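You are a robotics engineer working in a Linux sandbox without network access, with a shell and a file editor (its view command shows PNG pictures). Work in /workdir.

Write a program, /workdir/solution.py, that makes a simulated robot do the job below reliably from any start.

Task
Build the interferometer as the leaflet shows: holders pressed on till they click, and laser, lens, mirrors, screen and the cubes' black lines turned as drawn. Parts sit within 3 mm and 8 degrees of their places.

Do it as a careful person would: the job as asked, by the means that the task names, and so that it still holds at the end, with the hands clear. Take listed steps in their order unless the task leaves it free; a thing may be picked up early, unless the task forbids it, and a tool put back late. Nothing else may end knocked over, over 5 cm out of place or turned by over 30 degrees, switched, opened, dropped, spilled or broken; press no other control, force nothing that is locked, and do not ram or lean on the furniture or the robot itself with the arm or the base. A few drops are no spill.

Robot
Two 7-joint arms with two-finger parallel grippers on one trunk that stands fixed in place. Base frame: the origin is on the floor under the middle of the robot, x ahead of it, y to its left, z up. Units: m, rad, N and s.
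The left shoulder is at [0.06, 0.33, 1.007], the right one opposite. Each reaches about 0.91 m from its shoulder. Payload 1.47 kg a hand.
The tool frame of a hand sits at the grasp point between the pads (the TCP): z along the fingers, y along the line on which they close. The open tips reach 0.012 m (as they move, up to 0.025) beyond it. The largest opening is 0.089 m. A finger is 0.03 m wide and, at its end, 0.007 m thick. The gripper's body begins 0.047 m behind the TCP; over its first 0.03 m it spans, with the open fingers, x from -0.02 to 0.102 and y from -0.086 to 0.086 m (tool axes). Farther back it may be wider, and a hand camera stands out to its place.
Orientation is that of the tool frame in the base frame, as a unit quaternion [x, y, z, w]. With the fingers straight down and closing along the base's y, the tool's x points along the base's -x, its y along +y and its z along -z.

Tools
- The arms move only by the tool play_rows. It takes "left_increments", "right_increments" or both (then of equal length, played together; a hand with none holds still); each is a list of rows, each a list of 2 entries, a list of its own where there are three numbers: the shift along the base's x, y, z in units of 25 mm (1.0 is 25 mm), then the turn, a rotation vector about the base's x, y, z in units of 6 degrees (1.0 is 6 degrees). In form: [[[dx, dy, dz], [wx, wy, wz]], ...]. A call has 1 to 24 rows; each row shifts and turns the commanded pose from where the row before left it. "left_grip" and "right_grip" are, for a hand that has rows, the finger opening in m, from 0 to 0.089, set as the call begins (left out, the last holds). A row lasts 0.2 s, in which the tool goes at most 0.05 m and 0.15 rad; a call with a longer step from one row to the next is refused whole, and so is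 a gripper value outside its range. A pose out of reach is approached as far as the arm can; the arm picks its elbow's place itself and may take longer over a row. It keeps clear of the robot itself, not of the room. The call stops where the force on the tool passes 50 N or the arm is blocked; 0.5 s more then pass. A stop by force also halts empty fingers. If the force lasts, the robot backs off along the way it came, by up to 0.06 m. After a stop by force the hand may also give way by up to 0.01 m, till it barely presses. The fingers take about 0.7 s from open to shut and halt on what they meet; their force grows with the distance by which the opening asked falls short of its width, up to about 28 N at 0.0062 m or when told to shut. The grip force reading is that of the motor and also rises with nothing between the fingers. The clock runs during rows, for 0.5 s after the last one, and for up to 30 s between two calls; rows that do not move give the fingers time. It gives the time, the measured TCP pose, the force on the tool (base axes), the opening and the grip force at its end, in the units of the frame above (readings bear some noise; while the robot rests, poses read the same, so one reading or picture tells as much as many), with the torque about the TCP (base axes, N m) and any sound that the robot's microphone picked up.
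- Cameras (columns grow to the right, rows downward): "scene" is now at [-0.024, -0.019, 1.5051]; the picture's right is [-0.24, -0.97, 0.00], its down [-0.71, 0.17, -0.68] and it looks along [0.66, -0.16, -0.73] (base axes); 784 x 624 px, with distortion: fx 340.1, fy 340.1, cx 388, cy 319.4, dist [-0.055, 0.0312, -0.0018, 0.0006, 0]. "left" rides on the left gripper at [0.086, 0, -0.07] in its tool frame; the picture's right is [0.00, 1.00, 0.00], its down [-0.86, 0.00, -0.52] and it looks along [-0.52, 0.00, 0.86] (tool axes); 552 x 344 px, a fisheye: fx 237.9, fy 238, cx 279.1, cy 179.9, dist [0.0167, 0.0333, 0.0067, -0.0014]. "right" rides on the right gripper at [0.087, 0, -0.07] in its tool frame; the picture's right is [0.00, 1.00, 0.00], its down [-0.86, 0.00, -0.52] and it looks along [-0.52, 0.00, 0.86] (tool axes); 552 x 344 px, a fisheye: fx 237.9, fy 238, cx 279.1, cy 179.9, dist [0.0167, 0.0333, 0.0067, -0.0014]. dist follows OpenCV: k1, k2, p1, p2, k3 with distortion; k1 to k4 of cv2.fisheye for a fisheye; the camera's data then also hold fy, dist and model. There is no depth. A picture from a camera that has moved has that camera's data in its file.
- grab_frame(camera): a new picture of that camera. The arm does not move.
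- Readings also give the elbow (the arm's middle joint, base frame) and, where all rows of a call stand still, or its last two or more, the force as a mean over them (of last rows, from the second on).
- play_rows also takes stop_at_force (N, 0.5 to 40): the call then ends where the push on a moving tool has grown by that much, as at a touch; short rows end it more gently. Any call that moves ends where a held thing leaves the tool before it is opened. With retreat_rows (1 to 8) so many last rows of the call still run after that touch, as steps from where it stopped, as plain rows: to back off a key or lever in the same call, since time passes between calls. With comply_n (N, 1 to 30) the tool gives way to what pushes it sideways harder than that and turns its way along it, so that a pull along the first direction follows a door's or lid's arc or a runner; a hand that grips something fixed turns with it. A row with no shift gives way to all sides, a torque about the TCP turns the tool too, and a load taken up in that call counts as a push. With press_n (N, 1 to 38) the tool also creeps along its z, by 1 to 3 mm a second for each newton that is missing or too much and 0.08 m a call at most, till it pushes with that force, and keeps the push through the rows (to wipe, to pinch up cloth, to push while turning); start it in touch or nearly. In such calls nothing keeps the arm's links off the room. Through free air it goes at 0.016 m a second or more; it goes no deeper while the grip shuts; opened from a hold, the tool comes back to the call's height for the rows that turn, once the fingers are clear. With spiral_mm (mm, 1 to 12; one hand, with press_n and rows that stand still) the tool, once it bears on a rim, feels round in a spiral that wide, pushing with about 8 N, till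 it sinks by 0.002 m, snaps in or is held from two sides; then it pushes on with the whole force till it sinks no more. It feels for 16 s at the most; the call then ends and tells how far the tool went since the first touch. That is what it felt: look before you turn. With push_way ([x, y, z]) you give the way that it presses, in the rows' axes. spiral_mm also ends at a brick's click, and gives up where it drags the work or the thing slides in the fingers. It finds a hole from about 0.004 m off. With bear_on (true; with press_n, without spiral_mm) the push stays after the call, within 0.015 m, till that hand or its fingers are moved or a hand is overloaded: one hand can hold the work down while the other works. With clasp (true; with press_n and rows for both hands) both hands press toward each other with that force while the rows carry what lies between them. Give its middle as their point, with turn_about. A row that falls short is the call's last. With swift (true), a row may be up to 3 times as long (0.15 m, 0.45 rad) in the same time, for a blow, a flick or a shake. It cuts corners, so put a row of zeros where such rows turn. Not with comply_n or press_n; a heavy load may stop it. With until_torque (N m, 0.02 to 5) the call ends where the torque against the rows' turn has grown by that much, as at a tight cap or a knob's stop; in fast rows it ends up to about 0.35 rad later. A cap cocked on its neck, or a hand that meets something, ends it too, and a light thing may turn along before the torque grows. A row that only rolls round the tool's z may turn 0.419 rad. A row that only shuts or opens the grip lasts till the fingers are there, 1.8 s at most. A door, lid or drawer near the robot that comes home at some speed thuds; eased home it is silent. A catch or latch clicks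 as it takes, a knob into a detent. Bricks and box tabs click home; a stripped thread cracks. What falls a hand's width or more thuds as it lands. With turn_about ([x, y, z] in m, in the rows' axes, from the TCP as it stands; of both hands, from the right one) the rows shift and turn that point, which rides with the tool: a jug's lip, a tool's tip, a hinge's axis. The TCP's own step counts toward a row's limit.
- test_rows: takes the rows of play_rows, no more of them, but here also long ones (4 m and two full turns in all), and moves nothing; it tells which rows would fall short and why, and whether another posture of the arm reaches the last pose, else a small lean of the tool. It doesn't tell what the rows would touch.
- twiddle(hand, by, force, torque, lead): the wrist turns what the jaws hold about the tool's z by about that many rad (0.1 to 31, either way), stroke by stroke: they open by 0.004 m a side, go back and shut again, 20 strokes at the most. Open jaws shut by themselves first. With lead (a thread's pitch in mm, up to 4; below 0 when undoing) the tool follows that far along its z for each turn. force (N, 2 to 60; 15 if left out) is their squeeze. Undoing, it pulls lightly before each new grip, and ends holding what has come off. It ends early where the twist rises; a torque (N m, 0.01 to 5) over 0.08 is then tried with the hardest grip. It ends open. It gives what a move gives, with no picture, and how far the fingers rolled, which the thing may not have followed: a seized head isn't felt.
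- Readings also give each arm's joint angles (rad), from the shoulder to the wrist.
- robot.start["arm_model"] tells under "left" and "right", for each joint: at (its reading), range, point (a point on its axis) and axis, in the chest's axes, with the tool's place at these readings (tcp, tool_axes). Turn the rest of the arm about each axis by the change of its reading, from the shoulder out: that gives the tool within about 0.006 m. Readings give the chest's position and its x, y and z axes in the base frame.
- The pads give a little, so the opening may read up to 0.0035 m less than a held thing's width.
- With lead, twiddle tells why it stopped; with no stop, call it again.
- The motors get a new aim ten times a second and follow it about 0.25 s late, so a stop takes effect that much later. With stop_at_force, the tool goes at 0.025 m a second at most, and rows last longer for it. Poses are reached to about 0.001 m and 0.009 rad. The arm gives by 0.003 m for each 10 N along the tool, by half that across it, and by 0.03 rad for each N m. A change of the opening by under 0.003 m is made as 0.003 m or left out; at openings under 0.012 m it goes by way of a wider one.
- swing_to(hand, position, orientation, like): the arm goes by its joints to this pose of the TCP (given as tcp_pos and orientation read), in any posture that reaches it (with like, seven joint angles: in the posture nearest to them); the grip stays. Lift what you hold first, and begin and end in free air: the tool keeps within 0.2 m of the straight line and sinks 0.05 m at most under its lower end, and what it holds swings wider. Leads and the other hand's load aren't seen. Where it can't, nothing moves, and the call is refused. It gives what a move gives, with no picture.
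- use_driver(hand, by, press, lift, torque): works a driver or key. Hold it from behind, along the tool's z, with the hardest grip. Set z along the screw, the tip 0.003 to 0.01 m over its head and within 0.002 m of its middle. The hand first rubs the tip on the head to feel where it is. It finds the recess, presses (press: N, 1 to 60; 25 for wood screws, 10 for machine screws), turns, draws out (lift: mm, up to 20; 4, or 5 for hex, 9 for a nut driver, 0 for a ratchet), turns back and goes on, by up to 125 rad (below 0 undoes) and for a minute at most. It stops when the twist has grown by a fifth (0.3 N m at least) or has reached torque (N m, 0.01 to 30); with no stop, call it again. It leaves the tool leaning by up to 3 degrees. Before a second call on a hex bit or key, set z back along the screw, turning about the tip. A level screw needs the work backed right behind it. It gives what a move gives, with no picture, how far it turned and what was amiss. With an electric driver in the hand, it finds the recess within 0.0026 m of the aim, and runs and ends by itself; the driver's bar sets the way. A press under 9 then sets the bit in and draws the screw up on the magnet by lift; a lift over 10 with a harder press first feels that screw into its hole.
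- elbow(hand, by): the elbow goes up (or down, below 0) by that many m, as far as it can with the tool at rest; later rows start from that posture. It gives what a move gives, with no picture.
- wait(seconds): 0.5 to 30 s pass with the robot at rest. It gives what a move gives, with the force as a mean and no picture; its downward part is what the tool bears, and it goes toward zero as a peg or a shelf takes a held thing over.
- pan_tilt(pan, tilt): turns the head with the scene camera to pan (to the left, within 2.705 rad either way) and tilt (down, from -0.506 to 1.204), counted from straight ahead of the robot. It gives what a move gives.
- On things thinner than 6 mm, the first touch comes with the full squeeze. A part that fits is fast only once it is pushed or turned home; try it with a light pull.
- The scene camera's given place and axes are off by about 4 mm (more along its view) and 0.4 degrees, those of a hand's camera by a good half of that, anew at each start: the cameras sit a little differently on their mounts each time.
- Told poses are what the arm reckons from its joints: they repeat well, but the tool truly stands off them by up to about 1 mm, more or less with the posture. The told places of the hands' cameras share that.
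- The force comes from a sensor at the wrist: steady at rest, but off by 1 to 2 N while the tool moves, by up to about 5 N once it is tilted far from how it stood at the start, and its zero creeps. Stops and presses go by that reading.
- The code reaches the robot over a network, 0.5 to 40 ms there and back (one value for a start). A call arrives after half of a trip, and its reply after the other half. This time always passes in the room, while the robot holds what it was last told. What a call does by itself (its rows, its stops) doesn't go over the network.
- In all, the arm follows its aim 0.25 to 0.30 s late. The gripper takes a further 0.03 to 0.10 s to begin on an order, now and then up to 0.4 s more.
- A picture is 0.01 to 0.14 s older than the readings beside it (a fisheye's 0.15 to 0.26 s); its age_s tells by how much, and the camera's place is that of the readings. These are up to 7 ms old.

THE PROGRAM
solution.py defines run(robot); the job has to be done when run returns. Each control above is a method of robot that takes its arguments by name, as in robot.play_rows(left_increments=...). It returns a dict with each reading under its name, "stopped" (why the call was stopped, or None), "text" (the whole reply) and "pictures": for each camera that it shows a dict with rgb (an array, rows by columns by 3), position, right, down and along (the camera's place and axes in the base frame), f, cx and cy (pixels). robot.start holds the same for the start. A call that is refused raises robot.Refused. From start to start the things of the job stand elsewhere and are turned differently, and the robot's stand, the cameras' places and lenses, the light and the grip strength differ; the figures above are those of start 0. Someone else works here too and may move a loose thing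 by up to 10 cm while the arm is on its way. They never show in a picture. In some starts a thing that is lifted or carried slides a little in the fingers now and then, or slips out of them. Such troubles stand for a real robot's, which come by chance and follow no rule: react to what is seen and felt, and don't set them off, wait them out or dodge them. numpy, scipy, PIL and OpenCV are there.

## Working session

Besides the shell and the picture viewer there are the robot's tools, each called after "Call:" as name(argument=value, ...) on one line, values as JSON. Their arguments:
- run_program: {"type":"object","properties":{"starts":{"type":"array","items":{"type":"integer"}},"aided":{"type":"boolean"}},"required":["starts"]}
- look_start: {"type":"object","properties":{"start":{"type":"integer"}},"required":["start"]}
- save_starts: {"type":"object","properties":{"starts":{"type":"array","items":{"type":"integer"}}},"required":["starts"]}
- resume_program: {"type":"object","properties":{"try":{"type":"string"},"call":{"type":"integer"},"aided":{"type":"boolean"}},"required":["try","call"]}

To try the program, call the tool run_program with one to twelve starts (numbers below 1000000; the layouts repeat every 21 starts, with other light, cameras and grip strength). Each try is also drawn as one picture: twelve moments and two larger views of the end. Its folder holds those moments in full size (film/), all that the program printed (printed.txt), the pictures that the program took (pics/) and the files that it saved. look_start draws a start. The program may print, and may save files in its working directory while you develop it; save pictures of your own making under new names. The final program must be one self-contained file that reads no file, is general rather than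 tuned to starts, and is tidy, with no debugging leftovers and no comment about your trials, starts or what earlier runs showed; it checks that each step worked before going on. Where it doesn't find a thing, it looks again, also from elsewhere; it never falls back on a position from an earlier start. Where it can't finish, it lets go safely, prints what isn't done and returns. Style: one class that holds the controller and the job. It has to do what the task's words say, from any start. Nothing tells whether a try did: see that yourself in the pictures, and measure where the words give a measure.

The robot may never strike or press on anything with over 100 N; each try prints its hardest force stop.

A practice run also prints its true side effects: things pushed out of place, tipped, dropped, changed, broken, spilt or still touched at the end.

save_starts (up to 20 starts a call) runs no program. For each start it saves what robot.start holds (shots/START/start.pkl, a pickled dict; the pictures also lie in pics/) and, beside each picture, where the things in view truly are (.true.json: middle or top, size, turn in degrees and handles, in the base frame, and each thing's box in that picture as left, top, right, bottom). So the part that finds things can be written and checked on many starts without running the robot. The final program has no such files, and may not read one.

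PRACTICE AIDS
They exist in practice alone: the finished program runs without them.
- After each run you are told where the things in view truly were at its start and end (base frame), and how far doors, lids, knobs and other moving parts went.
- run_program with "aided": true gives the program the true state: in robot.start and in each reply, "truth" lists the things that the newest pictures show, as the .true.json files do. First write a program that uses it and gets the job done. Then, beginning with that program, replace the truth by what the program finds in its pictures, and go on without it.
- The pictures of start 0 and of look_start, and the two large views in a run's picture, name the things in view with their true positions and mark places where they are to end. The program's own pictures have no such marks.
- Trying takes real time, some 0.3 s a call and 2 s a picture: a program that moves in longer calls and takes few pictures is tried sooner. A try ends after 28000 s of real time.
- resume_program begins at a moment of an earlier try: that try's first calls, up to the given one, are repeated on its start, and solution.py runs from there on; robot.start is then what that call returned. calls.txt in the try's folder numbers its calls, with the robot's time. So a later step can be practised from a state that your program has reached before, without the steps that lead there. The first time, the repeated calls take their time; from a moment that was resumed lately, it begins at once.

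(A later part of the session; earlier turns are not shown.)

```bash
cd /workdir && wc -l dev/p*.py && cat dev/p1.py
```

```text
  542 dev/p1.py
   99 dev/p2.py
   61 dev/p2b.py
  397 dev/p3.py
 1099 total
"""Builds the Mach-Zehnder interferometer of the leaflet with the right arm and its hand camera.

Poses are 4 x 4 matrices in the base frame. A part's own frame has its origin in the middle of
its foot, z up and x along its longer side. The board's frame lies in the middle of its top,
with x along the long side toward the screen's end and y toward the label.
"""
from types import SimpleNamespace as Record

import cv2
import numpy as np
from scipy.ndimage import maximum_filter
from scipy.optimize import least_squares
from scipy.spatial.transform import Rotation

MM = 1e-3
DEG = np.pi / 180
X, Y, Z = np.eye(3)


# ---------------------------------------------------------------- poses

def pose_of(place=(0, 0, 0), turn=(0, 0, 0)):
    """The pose at a place, turned by a rotation vector."""
    pose = np.eye(4)
    pose[:3, :3] = cv2.Rodrigues(np.array(turn, float))[0]
    pose[:3, 3] = place
    return pose


def upright(place, yaw):
    return pose_of(place, yaw * Z)


def shifted(pose, by):
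    return pose_of(by) @ pose


def inverse(pose):
    return np.linalg.inv(pose)


def put(pose, points):
    return points @ pose[:3, :3].T + pose[:3, 3]


def turn_of(pose):
    return Rotation.from_matrix(pose[:3, :3]).as_rotvec()


def yaw_of(pose):
    return np.arctan2(pose[1, 0] - pose[0, 1], pose[0, 0] + pose[1, 1])


def heading_of(hand):
    return np.arctan2(hand[0, 1], -hand[1, 1])


def wrap(angle, period=2 * np.pi):
    return (angle + period / 2) % period - period / 2


def norm(vectors):
    return np.linalg.norm(vectors, axis=-1)


def unit(vectors):
    return vectors / (norm(vectors)[..., None] + 1e-12)


def hand_pose(place, heading, lean=0.0):
    """Fingers down, the camera's side toward `heading`, the tips swung that way by `lean`."""
    return upright(place, heading) @ pose_of(turn=-lean * Y) @ np.diag([1.0, -1, -1, 1])


# ---------------------------------------------------------------- shapes, in mm

# Lower and upper bounds of log(red / green), log(blue / green) and log(brightness),
# each counted from the table's own colour.
COLOURS = {
    'bench': ((-0.08, -0.12, -1), (0.08, 0.12, 0.5)),
    'black': ((-0.05, -0.30, -9), (0.60, 0.30, -0.45)),
    'dark': ((0.16, -0.25, -9), (0.55, 0.25, -0.25)),
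    'metal': ((0.20, -0.30, -1.3), (0.55, 0.15, 9)),
    'white': ((0.22, -0.20, -0.5), (0.45, 0.22, 9)),
    'glass': ((0.07, -0.08, -1.3), (0.28, 0.20, 9)),
    'blue': ((-9, 0.33, -9), (0.25, 9, 9)),
    'green': ((-9, -9, -9), (-0.12, -0.2, 9)),
    'red': ((0.75, -0.36, -9), (9, 0.2, 9)),
    'orange': ((0.60, -1.2, -9), (1.4, -0.30, 9)),
    'brass': ((0.40, -9, -9), (0.90, -0.40, 9)),
}
FACETS = 20


def prism(colour, outline, low, high, axis=2):
    """A convex solid: its bounding planes, points on its edges and spots on its faces.

    An edge point holds place, run, the normals of both faces and whether these only stand
    for one round face. A spot holds place, normal, area and the bounds of its colour.
    """
    def point(flat, level):
        return np.roll([*flat, level], axis + 1)

    def run(a, b, one, other, soft=False):
        count = int(np.clip(norm(b - a) / 3, 1, 8))
        piece = (b - a) / count * MM
        return [[*(a * MM + (i + 0.5) * piece), *piece, *one, *other, soft] for i in range(count)]

    corners = np.array(outline, float)
    sides = np.roll(corners, -1, 0) - corners
    normals = [point(n, 0) for n in unit(sides[:, ::-1] * [1, -1])]
    up, middle, is_round = point((0, 0), 1), corners.mean(0), len(corners) > 4
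    planes, edges, spots = [[*up, high * MM], [*-up, -low * MM]], [], []
    for i, (a, side, normal) in enumerate(zip(corners, sides, normals)):
        planes.append([*normal, normal @ point(a, 0) * MM])
        edges += run(point(a, low), point(a, high), normal, normals[i - 1], is_round)
        wedge = norm(side) * (normal @ point(a - middle, 0)) / 2
        for level, out, inward in ((low, -up, 0.3), (high, up, 0.7)):
            edges += run(point(a, level), point(a + side, level), normal, out)
            for along in (0.5,) if is_round else (0.25, 0.75):
                rim, share = a + along * side, 1 if is_round else 0.5
                spots.append([*point(rim, low + inward * (high - low)) * MM, *normal,
                              share * norm(side) * (high - low) / 2])
                spots.append([*point(middle + 0.65 * (rim - middle), level) * MM, *out,
                              share * wedge])
    bounds = np.tile(np.ravel(COLOURS[colour]), (len(spots), 1))
    return Record(planes=np.resize(planes, (FACETS + 2, 4)), edges=np.array(edges),
                  spots=np.c_[spots, bounds])


def box(colour, x, y, z):
    return prism(colour, [(x[0], y[0]), (x[1], y[0]), (x[1], y[1]), (x[0], y[1])], *z)


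def slab(colour, length, depth, z):
    return box(colour, (-length / 2, length / 2), (-depth / 2, depth / 2), z)


def rod(colour, radius, span, axis=2, middle=(0, 0)):
    angles = np.arange(FACETS) * 2 * np.pi / FACETS
    return prism(colour, middle + radius * np.c_[np.cos(angles), np.sin(angles)], *span, axis)


def kind(name, solids, ways, grips, contact, tips, seat=None, sink=0):
    """One kind of part.

    ways: how many turns about z look alike (0: round). grips: (heading of the hand in degrees,
    width) for each way to take it. contact: the point to have between the pads. tips: the lowest
    that the fingers may reach. seat: the height at which it bears the next part. sink: how deep
    it goes into what bears it.
    """
    edges = np.vstack([s.edges for s in solids])
    return Record(
        name=name, edges=edges, spots=np.vstack([s.spots for s in solids]),
        planes=np.array([s.planes for s in solids]), height=edges[:, 2].max(), ways=ways,
        colour=solids[0].spots[0, 7:], grips=[(h * DEG, w * MM) for h, w in grips],
        contact=np.array(contact) * MM, tips=tips * MM, seat=seat and seat * MM, sink=sink * MM)


def by_ends(width):
    return [(90, width), (270, width)]


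def by_sides(width):
    return [(0, width), (180, width)]


SHAFT = rod('metal', 6.3, (0, 48))
HOLDER = kind(
    'holder', [rod('black', 12.5, (3, 43)), rod('metal', 15.5, (0, 4.5)),
               rod('metal', 9.6, (42, 43.15)), rod('black', 6.3, (42, 43.3))],
    0, [(heading, 25) for heading in range(0, 360, 15)], (0, 0, 25), 7, seat=12, sink=7.5)
LENS = kind(
    'lens post', [rod('dark', 16.75, (-6, 6), 1, (64, 0)), SHAFT,
                  rod('glass', 11, (-6.15, 6.15), 1, (64, 0))],
    2, by_ends(33.5), (0, 0, 64), 48, sink=31)
CRADLE = kind(
    'laser cradle', [slab('dark', 58, 26, (46, 57)), SHAFT],
    2, by_ends(58) + by_sides(26), (0, 0, 51), 36, seat=50.5, sink=31)
CLIP = kind(
    'screen clip', [slab('green', 58, 13, (46, 60.5)), SHAFT],
    2, by_ends(58), (0, 0, 53), 36, seat=50.5, sink=31)
MOUNT = kind(
    'kinematic mount', [slab('dark', 40, 16, (46, 59)), box('dark', (-15, 15), (8, 15), (46, 76)),
                        rod('brass', 5.3, (18.5, 25), 1, (70, -9)),
                        rod('brass', 5.3, (18.5, 25), 1, (53, 9)), SHAFT],
    1, by_ends(40), (0, 0, 52), 36, seat=50.5, sink=31)
STAGE = kind(
    'cube table', [slab('blue', 33, 33, (46, 56)), SHAFT],
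    4, by_ends(33) + by_sides(33), (0, 0, 51), 36, seat=50.5, sink=31)
CUBE = kind(
    'beam splitter cube',
    [slab('glass', 24.6, 24.6, (0, 25)),
     prism('dark', [(-10.7, -12.3), (12.3, 10.7), (10.7, 12.3), (-12.3, -10.7)], 24, 25.15)],
    2, by_ends(25) + by_sides(25), (0, 0, 17), 8.5, sink=5.5)
LASER = kind(
    'laser', [slab('red', 50, 18, (0, 25)), rod('brass', 6, (24, 34.5), 0, (0, 13.5)),
              prism('brass', [(-8, -6), (16, 0), (-8, 6)], 24, 25.15)],
    1, by_sides(18), (0, 0, 17), 9.5, sink=6.5)
SCREEN = kind(
    'screen', [slab('white', 50, 5, (0, 50))], 2, by_ends(50), (0, 0, 32), 15, sink=10)
MIRROR = kind(
    'mirror slide', [slab('orange', 32, 8, (0, 36.5)), rod('metal', 12.5, (-4.15, -3), 1, (18, 0))],
    1, by_ends(32), (0, -7, 24), 12, sink=8.5)

# The leaflet: the studs on the board, and step by step what goes on which, with its turn.
STUDS = {
    'screen': (112.5, 75), 'second cube': (112.5, 0), 'far mirror': (37.5, 0),
    'near mirror': (112.5, -75), 'first cube': (37.5, -75), 'lens': (-37.5, -75),
    'laser': (-112.5, -75),
}
STEPS = [(HOLDER, stud, 0) for stud in STUDS] + [
    (LENS, 'lens', 90), (CRADLE, 'laser', 0), (CLIP, 'screen', 0),
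    (STAGE, 'second cube', 0), (STAGE, 'first cube', 0),
    (MOUNT, 'far mirror', 45), (MOUNT, 'near mirror', -135),
    (CUBE, 'second cube', 0), (CUBE, 'first cube', 0), (LASER, 'laser', 0), (SCREEN, 'screen', 0),
    (MIRROR, 'far mirror', 45), (MIRROR, 'near mirror', -135),
]
KINDS = [STAGE, CLIP, LASER, MIRROR, CUBE, CRADLE, MOUNT, HOLDER, LENS, SCREEN]
RACKED = [LENS, CRADLE, CLIP, STAGE, MOUNT, SCREEN, MIRROR]
RACK_FLOOR = 5 * MM

BOARD_SIZE = np.array([300, 229]) * MM
BOARD_THICKNESS = 17.3 * MM
BENCH_HEIGHT = 0.74
BEAMS = [('laser', 'near mirror'), ('near mirror', 'screen'), ('first cube', 'far mirror'),
         ('far mirror', 'second cube')]
DOTS = np.array([(x, y, 0) for x in np.arange(-137.5, 138, 25) for y in range(-100, 101, 25)]) * MM


# ---------------------------------------------------------------- the hand

def tip_length(opening):
    """How far the fingers reach past the TCP."""
    return np.interp(opening / MM, [20, 33, 58, 75, 89], [25, 24.5, 21, 16.5, 12]) * MM


def hand_boxes(opening):
    """Fingers, linkage and body as boxes (lowest corner, highest corner) in the tool frame."""
    gap, tip = opening / 2 / MM, tip_length(opening) / MM
    boxes = [[(-20, -86, -77), (102, 86, -47)], [(-45, -60, -130), (112, 60, -77)]]
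    for start, end, thick in ((0, 13, 10), (13, 26, 13), (26, 40, 17), (40, 50, 28), (50, 75, 42)):
        boxes.append([(-15, gap, tip - end), (15, gap + thick, tip - start)])
        boxes.append([(-15, -gap - thick, tip - end), (15, -gap, tip - start)])
    return np.array(boxes) * MM


def corners_of(bounds):
    return np.stack(np.meshgrid(*bounds.T), -1).reshape(-1, 3)


def moved_planes(pose, planes):
    normals = planes[..., :3] @ pose[:3, :3].T
    return np.dstack([normals, planes[..., 3] + normals @ pose[:3, 3]])


# ---------------------------------------------------------------- pictures

LIKE = 0.27  # the least likeness at which a part counts as seen


def make_view(picture, hand, opening, mount_error):
    """A hand camera picture, made ready for measuring."""
    told = pose_of(picture['position'])
    told[:3, :3] = Rotation.from_matrix(
        np.c_[picture['right'], picture['down'], picture['along']]).as_matrix()
    image = cv2.GaussianBlur(picture['rgb'].astype(np.float32), (0, 0), 0.7)
    pixels = image[::2, ::2].reshape(-1, 3)
    red, green, blue = pixels.T
    bench = pixels[(green > 1.15 * red) & (green < 1.6 * red) & (blue > 0.68 * green)
                   & (blue < 1.1 * green) & (green > 30)]
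    bench = np.percentile(bench if len(bench) > 200 else pixels, 60, axis=0)
    logs = np.log((image + 6) / (bench + 6)).astype(np.float32)
    soft = np.log(image + 20)
    gx, gy = (cv2.Sobel(soft, cv2.CV_32F, i, 1 - i) / 8 for i in (1, 0))
    grain = np.dstack([(gx * gx - gy * gy).sum(2), (2 * gx * gy).sum(2)])
    grain /= maximum_filter((gx * gx + gy * gy).sum(2), 3)[..., None] + 0.05 ** 2
    boxes = hand_boxes(opening)[2:]
    view = Record(
        told=told, pose=told @ mount_error, hand=hand, image=image, grain=grain,
        tint=np.dstack([logs[..., 0] - logs[..., 1], logs[..., 2] - logs[..., 1], logs.mean(2)]),
        focal=np.array([picture['f'], picture['fy']]), bend=picture['dist'],
        centre=np.array([picture['cx'], picture['cy']]),
        fingers=moved_planes(hand, np.array(
            [np.c_[np.r_[np.eye(3), -np.eye(3)], np.r_[high, -low]] for low, high in boxes])))
    rows, columns = np.indices(image.shape[:2])
    view.open = np.float32(in_frame(view, np.dstack([columns, rows])))
    for corners in boxes:
        pixels = project(view, put(hand, corners_of(corners)))
        cv2.fillConvexPoly(view.open, cv2.convexHull(np.int32(pixels)), 0)
    return view


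def project(view, points):
    local = (points - view.pose[:3, 3]) @ view.pose[:3, :3]
    radius = norm(local[..., :2]) + 1e-12
    angle = np.arctan2(radius, local[..., 2])
    angle = angle * np.polyval([*view.bend[::-1], 1], angle * angle)
    return local[..., :2] * (angle / radius)[..., None] * view.focal + view.centre


def in_frame(view, pixels):
    """Within the picture, the fisheye's circle, and above the strip that the hand covers."""
    height, width = view.image.shape[:2]
    return ((pixels > 3).all(-1) & (pixels[..., 0] < width - 4) & (pixels[..., 1] < 0.92 * height)
            & (norm(pixels - view.centre) < 0.49 * width))


def sample(image, pixels):
    flat = pixels.reshape(len(pixels), -1, 2).astype(np.float32)
    values = cv2.remap(image, flat, None, cv2.INTER_LINEAR)
    return values.reshape(pixels.shape[:-1] + image.shape[2:])


def has_colour(tint, bounds):
    bounds, inside = np.float32(bounds), 0.5
    for i, softness in enumerate((0.08, 0.1, 0.3)):
        margin = np.minimum(tint[..., i] - bounds[..., i], bounds[..., i + 3] - tint[..., i])
        inside = np.minimum(inside, margin / softness)
    return np.maximum(inside + 0.5, 0)


def hidden(points, eye, blinds):
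    """Which points are hidden from the eye by groups of convex solids, given by their planes."""
    result = np.zeros(len(points), bool)
    for planes in blinds:
        normals = planes[..., :3].transpose(1, 0, 2)
        depth = normals @ points.T
        rate = (normals @ eye)[..., None] - depth + 1e-12
        reach = (planes[..., 3].T[..., None] - 0.05 * MM - depth) / rate
        result |= (np.where(rate < 0, reach, 0).max(0) < np.where(rate > 0, reach, 1).min(0)).any(0)
    return result


def aimed(view, things, place, level=0.0):
    """The view, knowing what may hide a place: fingers, things, and all that is below a level."""
    eye = view.pose[:3, 3]
    sight = eye + np.linspace(0, 1, 20)[:, None] * (place - eye)
    blinds = [moved_planes(thing.pose, thing.kind.planes) for thing in things
              if norm(sight - middle_of(thing)).min() < 0.065]
    return Record(**vars(view), blinds=[view.fingers, np.array([[[0, 0, 1, level]]])] + blinds)


def middle_of(thing):
    return put(thing.pose, thing.kind.height / 2 * Z)


def showing(model, pose, view):
    """The edge points and spots that an aimed view shows of a part, and their share of all."""
    eye = put(inverse(pose), view.pose[:3, 3])
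    edges, spots = model.edges, model.spots.copy()
    one, other = (((eye - edges[:, :3]) * edges[:, i:i + 3]).sum(1) > 0 for i in (6, 9))
    edges = edges[np.where(edges[:, 12] > 0, one != other, one | other)]
    spots[:, 6] *= (unit(eye - spots[:, :3]) * spots[:, 3:6]).sum(1)
    rows = np.vstack([edges, spots[spots[:, 6] > 0]])
    is_edge = np.arange(len(rows)) < len(edges)
    facing, points = ~hidden(rows[:, :3], eye, [model.planes]), put(pose, rows[:, :3])
    shown = (facing & in_frame(view, project(view, points))
             & ~hidden(points, view.pose[:3, 3], view.blinds))
    return rows[shown & is_edge], rows[shown & ~is_edge], shown[facing & is_edge].mean()


def outline(view, pose, edges):
    """Edge points as pixels, the edges' normals there, and weights for their length."""
    pixels = project(view, put(pose, edges[:, :3]))
    run = project(view, put(pose, edges[:, :3] + edges[:, 3:6])) - pixels
    return pixels, unit(run)[:, ::-1] * [-1, 1], np.minimum(norm(run) / 4, 1)


def likeness(model, pose, views, shifts=np.zeros((1, 3))):
    """How well edges and colours agree with a part at a pose, for each of some small shifts.

    It runs from 0 to nearly 1, and is 0 where too little of the part would show.
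    """
    def swept(rows):
        points = put(pose, rows[:, :3])
        pixels = project(view, points)
        slopes = (project(view, points[:, None] + MM * np.eye(3)) - pixels[:, None]) / MM
        return pixels[:, None] + shifts @ slopes

    scores = []
    for view in views:
        edges, spots, share = showing(model, pose, view)
        if share < 0.25 or len(spots) < 3:
            continue
        _, normals, lengths = outline(view, pose, edges)
        (nx, ny), grain, areas = normals.T, sample(view.grain, swept(edges)), np.sqrt(spots[:, 6])
        edge = lengths * (nx * nx - ny * ny) @ grain[..., 0] + lengths * 2 * nx * ny @ grain[..., 1]
        colour = areas @ has_colour(sample(view.tint, swept(spots)), spots[:, None, 7:])
        scores.append(np.sqrt(np.maximum(edge, 0) / lengths.sum()) * colour / areas.sum())
    return np.mean(scores, 0) if scores else np.zeros(len(shifts))


def best_match(model, poses, views, reach, axes=(X, Y)):
    """The score and pose of the best match among the poses, each shifted by up to `reach`."""
    step = norm(put(poses[0], model.contact) - views[0].pose[:3, 3]) / 170
    ticks = np.arange(-np.ceil(reach / step), np.ceil(reach / step) + 1) * step
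    shifts = np.stack(np.meshgrid(ticks, ticks), -1).reshape(-1, 2) @ np.array(axes)
    scores = np.array([likeness(model, pose, views, shifts) for pose in poses])
    i, j = np.unravel_index(scores.argmax(), scores.shape)
    return scores[i, j], shifted(poses[i], shifts[j])


def find_edges(view, pixels, normals, reach):
    """The offset of the nearest clear edge along each normal, and a weight for it."""
    offsets = np.arange(-reach - 0.75, reach + 0.8, 0.25)
    values = sample(view.image, pixels[:, None] + offsets[:, None] * normals[:, None])
    slope, offsets = norm(values[:, 4:] - values[:, :-4]), offsets[3:-3]
    before, here, after = slope[:, :-2], slope[:, 1:-1], slope[:, 2:]
    peaks = (here > before) & (here >= after)
    index = (peaks * np.sqrt(here) * np.exp(-(offsets / reach) ** 2)).argmax(1)
    at = np.arange(len(index)), index
    a, b, c = before[at], here[at], after[at]
    fine = np.clip(0.125 * (a - c) / np.minimum(a - 2 * b + c, -1e-6), -0.25, 0.25)
    return offsets[index] + fine, peaks[at] * np.minimum(b / (4 + 0.08 * values.mean((1, 2))), 1)


def fit_part(model, pose, views, spread, axes=np.eye(3), expected=None):
    """Draws a part's pose onto the edges in some views.

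    spread tells by how many mm and degrees, along and about the axes (columns) through the part's
    contact point, it may differ from the expected pose.
    """
    expected = pose if expected is None else expected
    pivot = pose_of(put(expected, model.contact))
    pivot[:3, :3] = axes
    scale = np.array(spread) * np.repeat([MM, DEG], 3)

    def posed(change):
        return pivot @ pose_of(*np.split(change * scale, 2)) @ inverse(pivot) @ expected

    start = inverse(pivot) @ pose @ inverse(expected) @ pivot
    change = np.r_[start[:3, 3], turn_of(start)] / scale
    for reach in (3, 2.5, 2, 2, 1.5, 1.5):
        rows = [np.zeros((1, 8))]
        for view in views:
            edges = showing(model, posed(change), view)[0]
            if len(edges) < 12:
                continue
            pixels, normals, lengths = outline(view, posed(change), edges)
            offsets, clarity = find_edges(view, pixels, normals, reach)
            moved = project(view, np.array([put(posed(change + nudge), edges[:, :3])
                                            for nudge in 0.01 * np.eye(6)]))
            rows.append(np.c_[((moved - pixels) * normals).sum(2).T / 0.01, offsets,
                              clarity * lengths])
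        rows = np.vstack(rows)
        slopes, offsets, weights, step = rows[:, :6], rows[:, 6], rows[:, 7], np.zeros(6)
        for _ in range(4):
            trust = weights / (1 + ((offsets - slopes @ step) / (0.4 * reach)) ** 2) / 0.8 ** 2
            step = np.linalg.solve(slopes.T * trust @ slopes + np.eye(6),
                                   slopes.T @ (trust * offsets) - change)
        change = change + step
    return posed(change)


# ---------------------------------------------------------------- the board

def search_board(view, level):
    """A rough pose of the board, from its pale plate and its red beams seen from above."""
    cell, half = 4 * MM, 52
    xs, ys = np.arange(0.25, 1.15, cell), np.arange(-0.9, 0.45, cell)
    pixels = project(view, np.stack(np.broadcast_arrays(xs[:, None], ys, level), -1))
    tint = sample(view.tint, pixels) * in_frame(view, pixels)[..., None]
    plate = has_colour(tint, np.ravel(COLOURS['white']))
    beams = np.clip(tint[..., 0] - 0.42, 0, 0.2) * 5 * (cv2.blur(plate, (7, 7)) > 0.4)
    seen = cv2.GaussianBlur(np.dstack([plate, beams]).astype(np.float32), (0, 0), 1)
    best = -1, None
    for yaw in np.arange(-180, 180, 2.5) * DEG:
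        def cells(points):
            flat = put(upright((0, 0, 0), yaw), np.c_[points, np.zeros(len(points))])
            return np.int32((flat[:, 1::-1] / cell + half) * 16)

        sketch = np.zeros((2, 2 * half + 1, 2 * half + 1), np.float32)
        corners = np.array([(-1, -1), (1, -1), (1, 1), (-1, 1)]) * BOARD_SIZE / 2
        cv2.fillConvexPoly(sketch[0], cells(corners), 1, shift=4)
        for ends in BEAMS:
            cv2.polylines(sketch[1], [cells(np.array([STUDS[e] for e in ends]) * MM)], False, 3,
                          shift=4)
        scores = cv2.matchTemplate(seen, np.dstack(sketch), cv2.TM_CCOEFF_NORMED)
        i, j = np.unravel_index(scores.argmax(), scores.shape)
        if scores[i, j] > best[0]:
            best = scores[i, j], upright((xs[i + half], ys[j + half], level), yaw)
    return best[1]


def find_dots(view, board, reach):
    """Those dots of the board's grid that show clean, and their pixels."""
    ticks = np.arange(-9, 9.1, 0.6) * MM
    patch = np.stack(np.broadcast_arrays(ticks[:, None], ticks, 0), -1).reshape(-1, 3)
    radius, grey = norm(patch), view.image.mean(2)
    ring = (radius > 4.6 * MM) & (radius < 7 * MM)
    places = DOTS.copy()
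    for limit in (reach, 5 * MM, 4.4 * MM):
        values = sample(grey, project(view, put(board, places[:, None] + patch)))
        ground = np.median(values[:, ring], axis=1) + 1e-3
        ink = np.clip(0.9 - values / ground[:, None], 0, 1) * (radius < limit)
        places += ink @ patch / (ink.sum(1)[:, None] + 1e-6)
    pixels = project(view, put(board, places))
    clean = ((values[:, ring].std(1) < 0.065 * ground) & (ink.max(1) > 0.12) & (ground > 30)
             & in_frame(view, pixels))
    return DOTS[clean], pixels[clean]


def fit_board(view, board, reaches=(7 * MM, 5 * MM)):
    """The board's pose in a view from a near guess, or None where its dots don't bear that out."""
    scale = np.array([8 * MM, 8 * MM, 3 * MM, 0.4 * DEG, 0.4 * DEG, 3 * DEG])
    for reach in reaches:
        dots, pixels = find_dots(view, board, reach)
        if len(dots) < 10:
            return None

        def misfit(change):
            trial = board @ pose_of(*np.split(change * scale, 2))
            return np.r_[(project(view, put(trial, dots)) - pixels).ravel() / 0.15, change]

        fit = least_squares(misfit, np.zeros(6), loss='soft_l1')
        board = board @ pose_of(*np.split(fit.x * scale, 2))
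    close = norm(project(view, put(board, dots)) - pixels) < 0.6
    return board if close.sum() >= max(10, 0.7 * len(dots)) else None


def fit_mount(sightings, board, felt_height=None):
    """The hand camera's true offset from its told place, and the board's pose.

    Each sighting is a view with the board's pose as that view has it.
    """
    def unpack(guess):
        return (pose_of(guess[:3] * MM, guess[3:6] * DEG),
                board @ upright(guess[6:9] * MM, guess[9] * DEG))

    def misfit(guess):
        error, level_board = unpack(guess)
        terms = [guess[:3] / 2.5, guess[3:6] / 0.25]
        if felt_height is not None:
            terms.append([(level_board[2, 3] - felt_height) / (0.3 * MM)])
        for view, seen in sightings:
            gap = inverse(view.told @ error) @ level_board @ inverse(seen) @ view.pose
            far = max(1, (view.pose[2, 3] - seen[2, 3]) / 0.25) ** 2
            terms += [gap[:3, 3] / (0.5 * MM * far), turn_of(gap) / (0.1 * DEG * far)]
        return np.concatenate(terms)

    return unpack(least_squares(misfit, np.zeros(10)).x)
```

```bash
cd /workdir && cat dev/p2.py dev/p2b.py
```

```text
# ---------------------------------------------------------------- things on the table

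STANDING = (6, 6, 0.5, 0.3, 0.3, 8)
WORKSPACE = np.stack(np.broadcast_arrays(
    np.arange(0.38, 1.06, 3 * MM)[:, None], np.arange(-0.85, 0.35, 3 * MM), 0.0), -1)


def colour_map(views, bounds, level):
    """How well the views agree on a colour, over the workspace at a level."""
    points = WORKSPACE + level * Z
    total, count = np.zeros((2,) + points.shape[:-1])
    for view in views:
        pixels = project(view, points)
        clear = sample(view.open, pixels)
        total += clear * has_colour(sample(view.tint, pixels), bounds)
        count += clear
    return total / np.maximum(count, min(len(views), 2))


def large_patches(mask):
    """The places of the workspace that lie in large connected patches of a mask."""
    _, labels, stats, _ = cv2.connectedComponentsWithStats(np.uint8(mask))
    return np.float32(WORKSPACE[(labels > 0) & (stats[labels, cv2.CC_STAT_AREA] > 600)][:, :2])


def bench_outline(views, level):
    top = colour_map(views, np.ravel(COLOURS['bench']), level)
    return cv2.convexHull(large_patches(cv2.blur(top, (3, 3)) > 0.5))


def leaflet_points(views, board, level):
    """Points on the leaflet, which leans back from the long white edge behind the board."""
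    behind = put(inverse(board), WORKSPACE)[..., 1] > BOARD_SIZE[1] / 2 + 0.03
    paper = large_patches(behind & (colour_map(views, np.ravel(COLOURS['white']), level) > 0.5))
    if not len(paper):
        return np.zeros((0, 3))
    corners = cv2.approxPolyDP(cv2.convexHull(paper), 0.006, True)[:, 0]
    sides, back = np.roll(corners, -1, 0) - corners, board[:3, 1]
    front = np.argmax(np.abs(sides @ board[:2, 0]) - 2 * (corners + sides / 2) @ back[:2])
    edge = corners[front] + np.linspace(-0.08, 1.08, 50)[:, None] * sides[front]
    rise = np.arange(0, 0.3, 0.01)[:, None, None] * (Z + 0.25 * back)
    return (np.c_[edge, np.full(len(edge), level)] + rise).reshape(-1, 3)


def colour_peaks(views, bounds, level):
    """Places on a level where a patch of a colour shows, the clearest first."""
    match = cv2.GaussianBlur(colour_map(views, bounds, level), (0, 0), 1.3)
    peaks = match > np.maximum(0.3, 0.6 * maximum_filter(match, 7))
    places, kept = WORKSPACE[peaks][np.argsort(-match[peaks])] + level * Z, []
    while len(places):
        kept.append(places[0])
        places = places[norm(places - places[0]) > 0.018]
    return kept


def spun(pose, angles):
    return [pose @ upright((0, 0, 0), angle * DEG) for angle in angles]


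def locate(model, pose, views, things, reach, swing, spread=STANDING):
    """The score and pose of the best match within `reach` and `swing` degrees of a pose."""
    rim = pose[2, 3] + model.sink if model in RACKED else 0.0
    views = [aimed(view, things, put(pose, model.contact), rim) for view in views]
    swing = min(swing, 180 / model.ways) if model.ways else 0
    score, pose = best_match(model, spun(pose, np.arange(-swing, swing + 1, 10)), views, reach)
    if score < 0.2:
        return score, pose
    pose = best_match(model, spun(pose, (-5, -2.5, 0, 2.5, 5)), views, 2 * MM)[1]
    pose = fit_part(model, pose, views, spread)
    return likeness(model, pose, views)[0], pose


def search_parts(model, views, floor, things, allowed):
    """What looks like a kind of part standing on a floor at allowed places, the best first."""
    def free(place, others):
        return allowed(place) and all(
            norm((place - other.pose[:3, 3])[:2]) > 0.028 for other in others)

    def hindrance(view):
        around = project(view, peak + 0.025 * np.array([0 * X, X, Y, -X, -Y]))
        return norm(view.pose[:3, 3] - peak) / (sample(view.open, around).mean() ** 2 + 0.01)

    found = []
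    for peak in colour_peaks(views, model.colour, floor + model.contact[2]):
        if free(peak, things):
            best = sorted(views, key=hindrance)[:3]
            score, pose = locate(model, upright((*peak[:2], floor), 0), best, things, 0.014, 180)
            found.append(Record(kind=model, pose=pose, score=score, stud=None))
    kept = []
    for part in sorted(found, key=lambda part: -part.score):
        if part.score > LIKE and free(part.pose[:3, 3], things + kept):
            kept.append(part)
    return kept


def points_of(things):
    return np.vstack([np.zeros((0, 3))] + [put(t.pose, t.kind.edges[:, :3]) for t in things])


# ---------------------------------------------------------------- the arm

UPPER_ARM, FOREARM, FOREARM_SLANT = 0.2977, 0.3512, 12.75 * DEG
WRIST_BACK, WRIST_ASIDE = 0.2468, 0.076


def posture(shoulder, hand):
    """With the elbow up: the wrist's distance from the shoulder, its bend and its roll."""
    fingers = hand[:3, 2]
    flange = hand[:3, 3] - WRIST_BACK * fingers - shoulder
    forearm = unit(flange * [1, 1, 0])
    for _ in range(4):
        aside = unit(forearm - (forearm @ fingers) * fingers)
        wrist = flange - WRIST_ASIDE * aside
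        stretch, line = norm(wrist), unit(wrist)
        dip = FOREARM_SLANT + np.arccos(min(
            (stretch ** 2 + FOREARM ** 2 - UPPER_ARM ** 2) / (2 * stretch * FOREARM), 1))
        forearm = np.cos(dip) * line + np.sin(dip) * unit(line[2] * line - Z)
    bend = np.arccos(forearm @ fingers) * np.sign(aside[:2] @ flange[:2])
    return stretch, bend, np.arctan2(aside @ hand[:3, 1], aside @ hand[:3, 0])


def strain(shoulder, hand):
    """How awkward a pose is for the arm: 0 is easy, infinite is out of the question."""
    stretch, bend, roll = posture(shoulder, hand)
    if stretch > 0.640 or bend < 10 * DEG or abs(roll) > 160 * DEG:
        return np.inf
    return (max(0, stretch - 0.620) / 0.01 + max(0, 28 - bend / DEG) / 6
            + (abs(roll) / np.pi) ** 2)


def clearance(hand, opening, points):
    """The least gap between the hand and some points, as it comes straight down to a pose."""
    points = points[(norm(points - hand[:3, 3]) < 0.2) & (points[:, 2] > hand[2, 3] - 0.045)]
    boxes = hand_boxes(opening)
    local = put(inverse(hand), np.vstack([points - drop * Z for drop in (0, 0.012, 0.03)]))
    local = local[(np.abs(local[:, 1]) < 0.1) & (np.abs(local[:, 0] - 0.035) < 0.095)]
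    beyond = np.abs(local[:, None] - boxes.mean(1)) - (boxes[:, 1] - boxes[:, 0]) / 2
    return norm(np.maximum(beyond, 0)).min(initial=1.0)


def grasp(model, heading, width, lean):
    """The hand's pose in a part's frame, with the pads on its contact point."""
    hand = hand_pose(model.contact, heading, lean)
    past = (model.contact[2] - model.tips - 15 * MM * abs(np.sin(lean))) / np.cos(lean)
    return hand @ pose_of((past - tip_length(width)) * Z)


def rows_between(start, goal, stride, straight_ahead):
    """Rows from one pose to another, turning about z the way that the wrist allows."""
    spin = wrap(heading_of(goal) - straight_ahead) - wrap(heading_of(start) - straight_ahead)
    first, last = (Rotation.from_matrix(pose[:3, :3]) for pose in (start, goal))
    tilt = (Rotation.from_rotvec(-spin * Z) * last * first.inv()).as_rotvec()
    shift = goal[:3, 3] - start[:3, 3]
    count = int(np.ceil(max(norm(shift) / stride, np.hypot(spin, norm(tilt)) / 0.13, 1e-6)))
    shares = np.linspace(0, 1, count + 1)[:, None]
    path = Rotation.from_rotvec(shares * spin * Z) * Rotation.from_rotvec(shares * tilt)
    turns = (path[1:] * path[:-1].inv()).as_rotvec() / (6 * DEG)
    return [[(shift / count / 0.025).tolist(), turn.tolist()] for turn in turns]
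```

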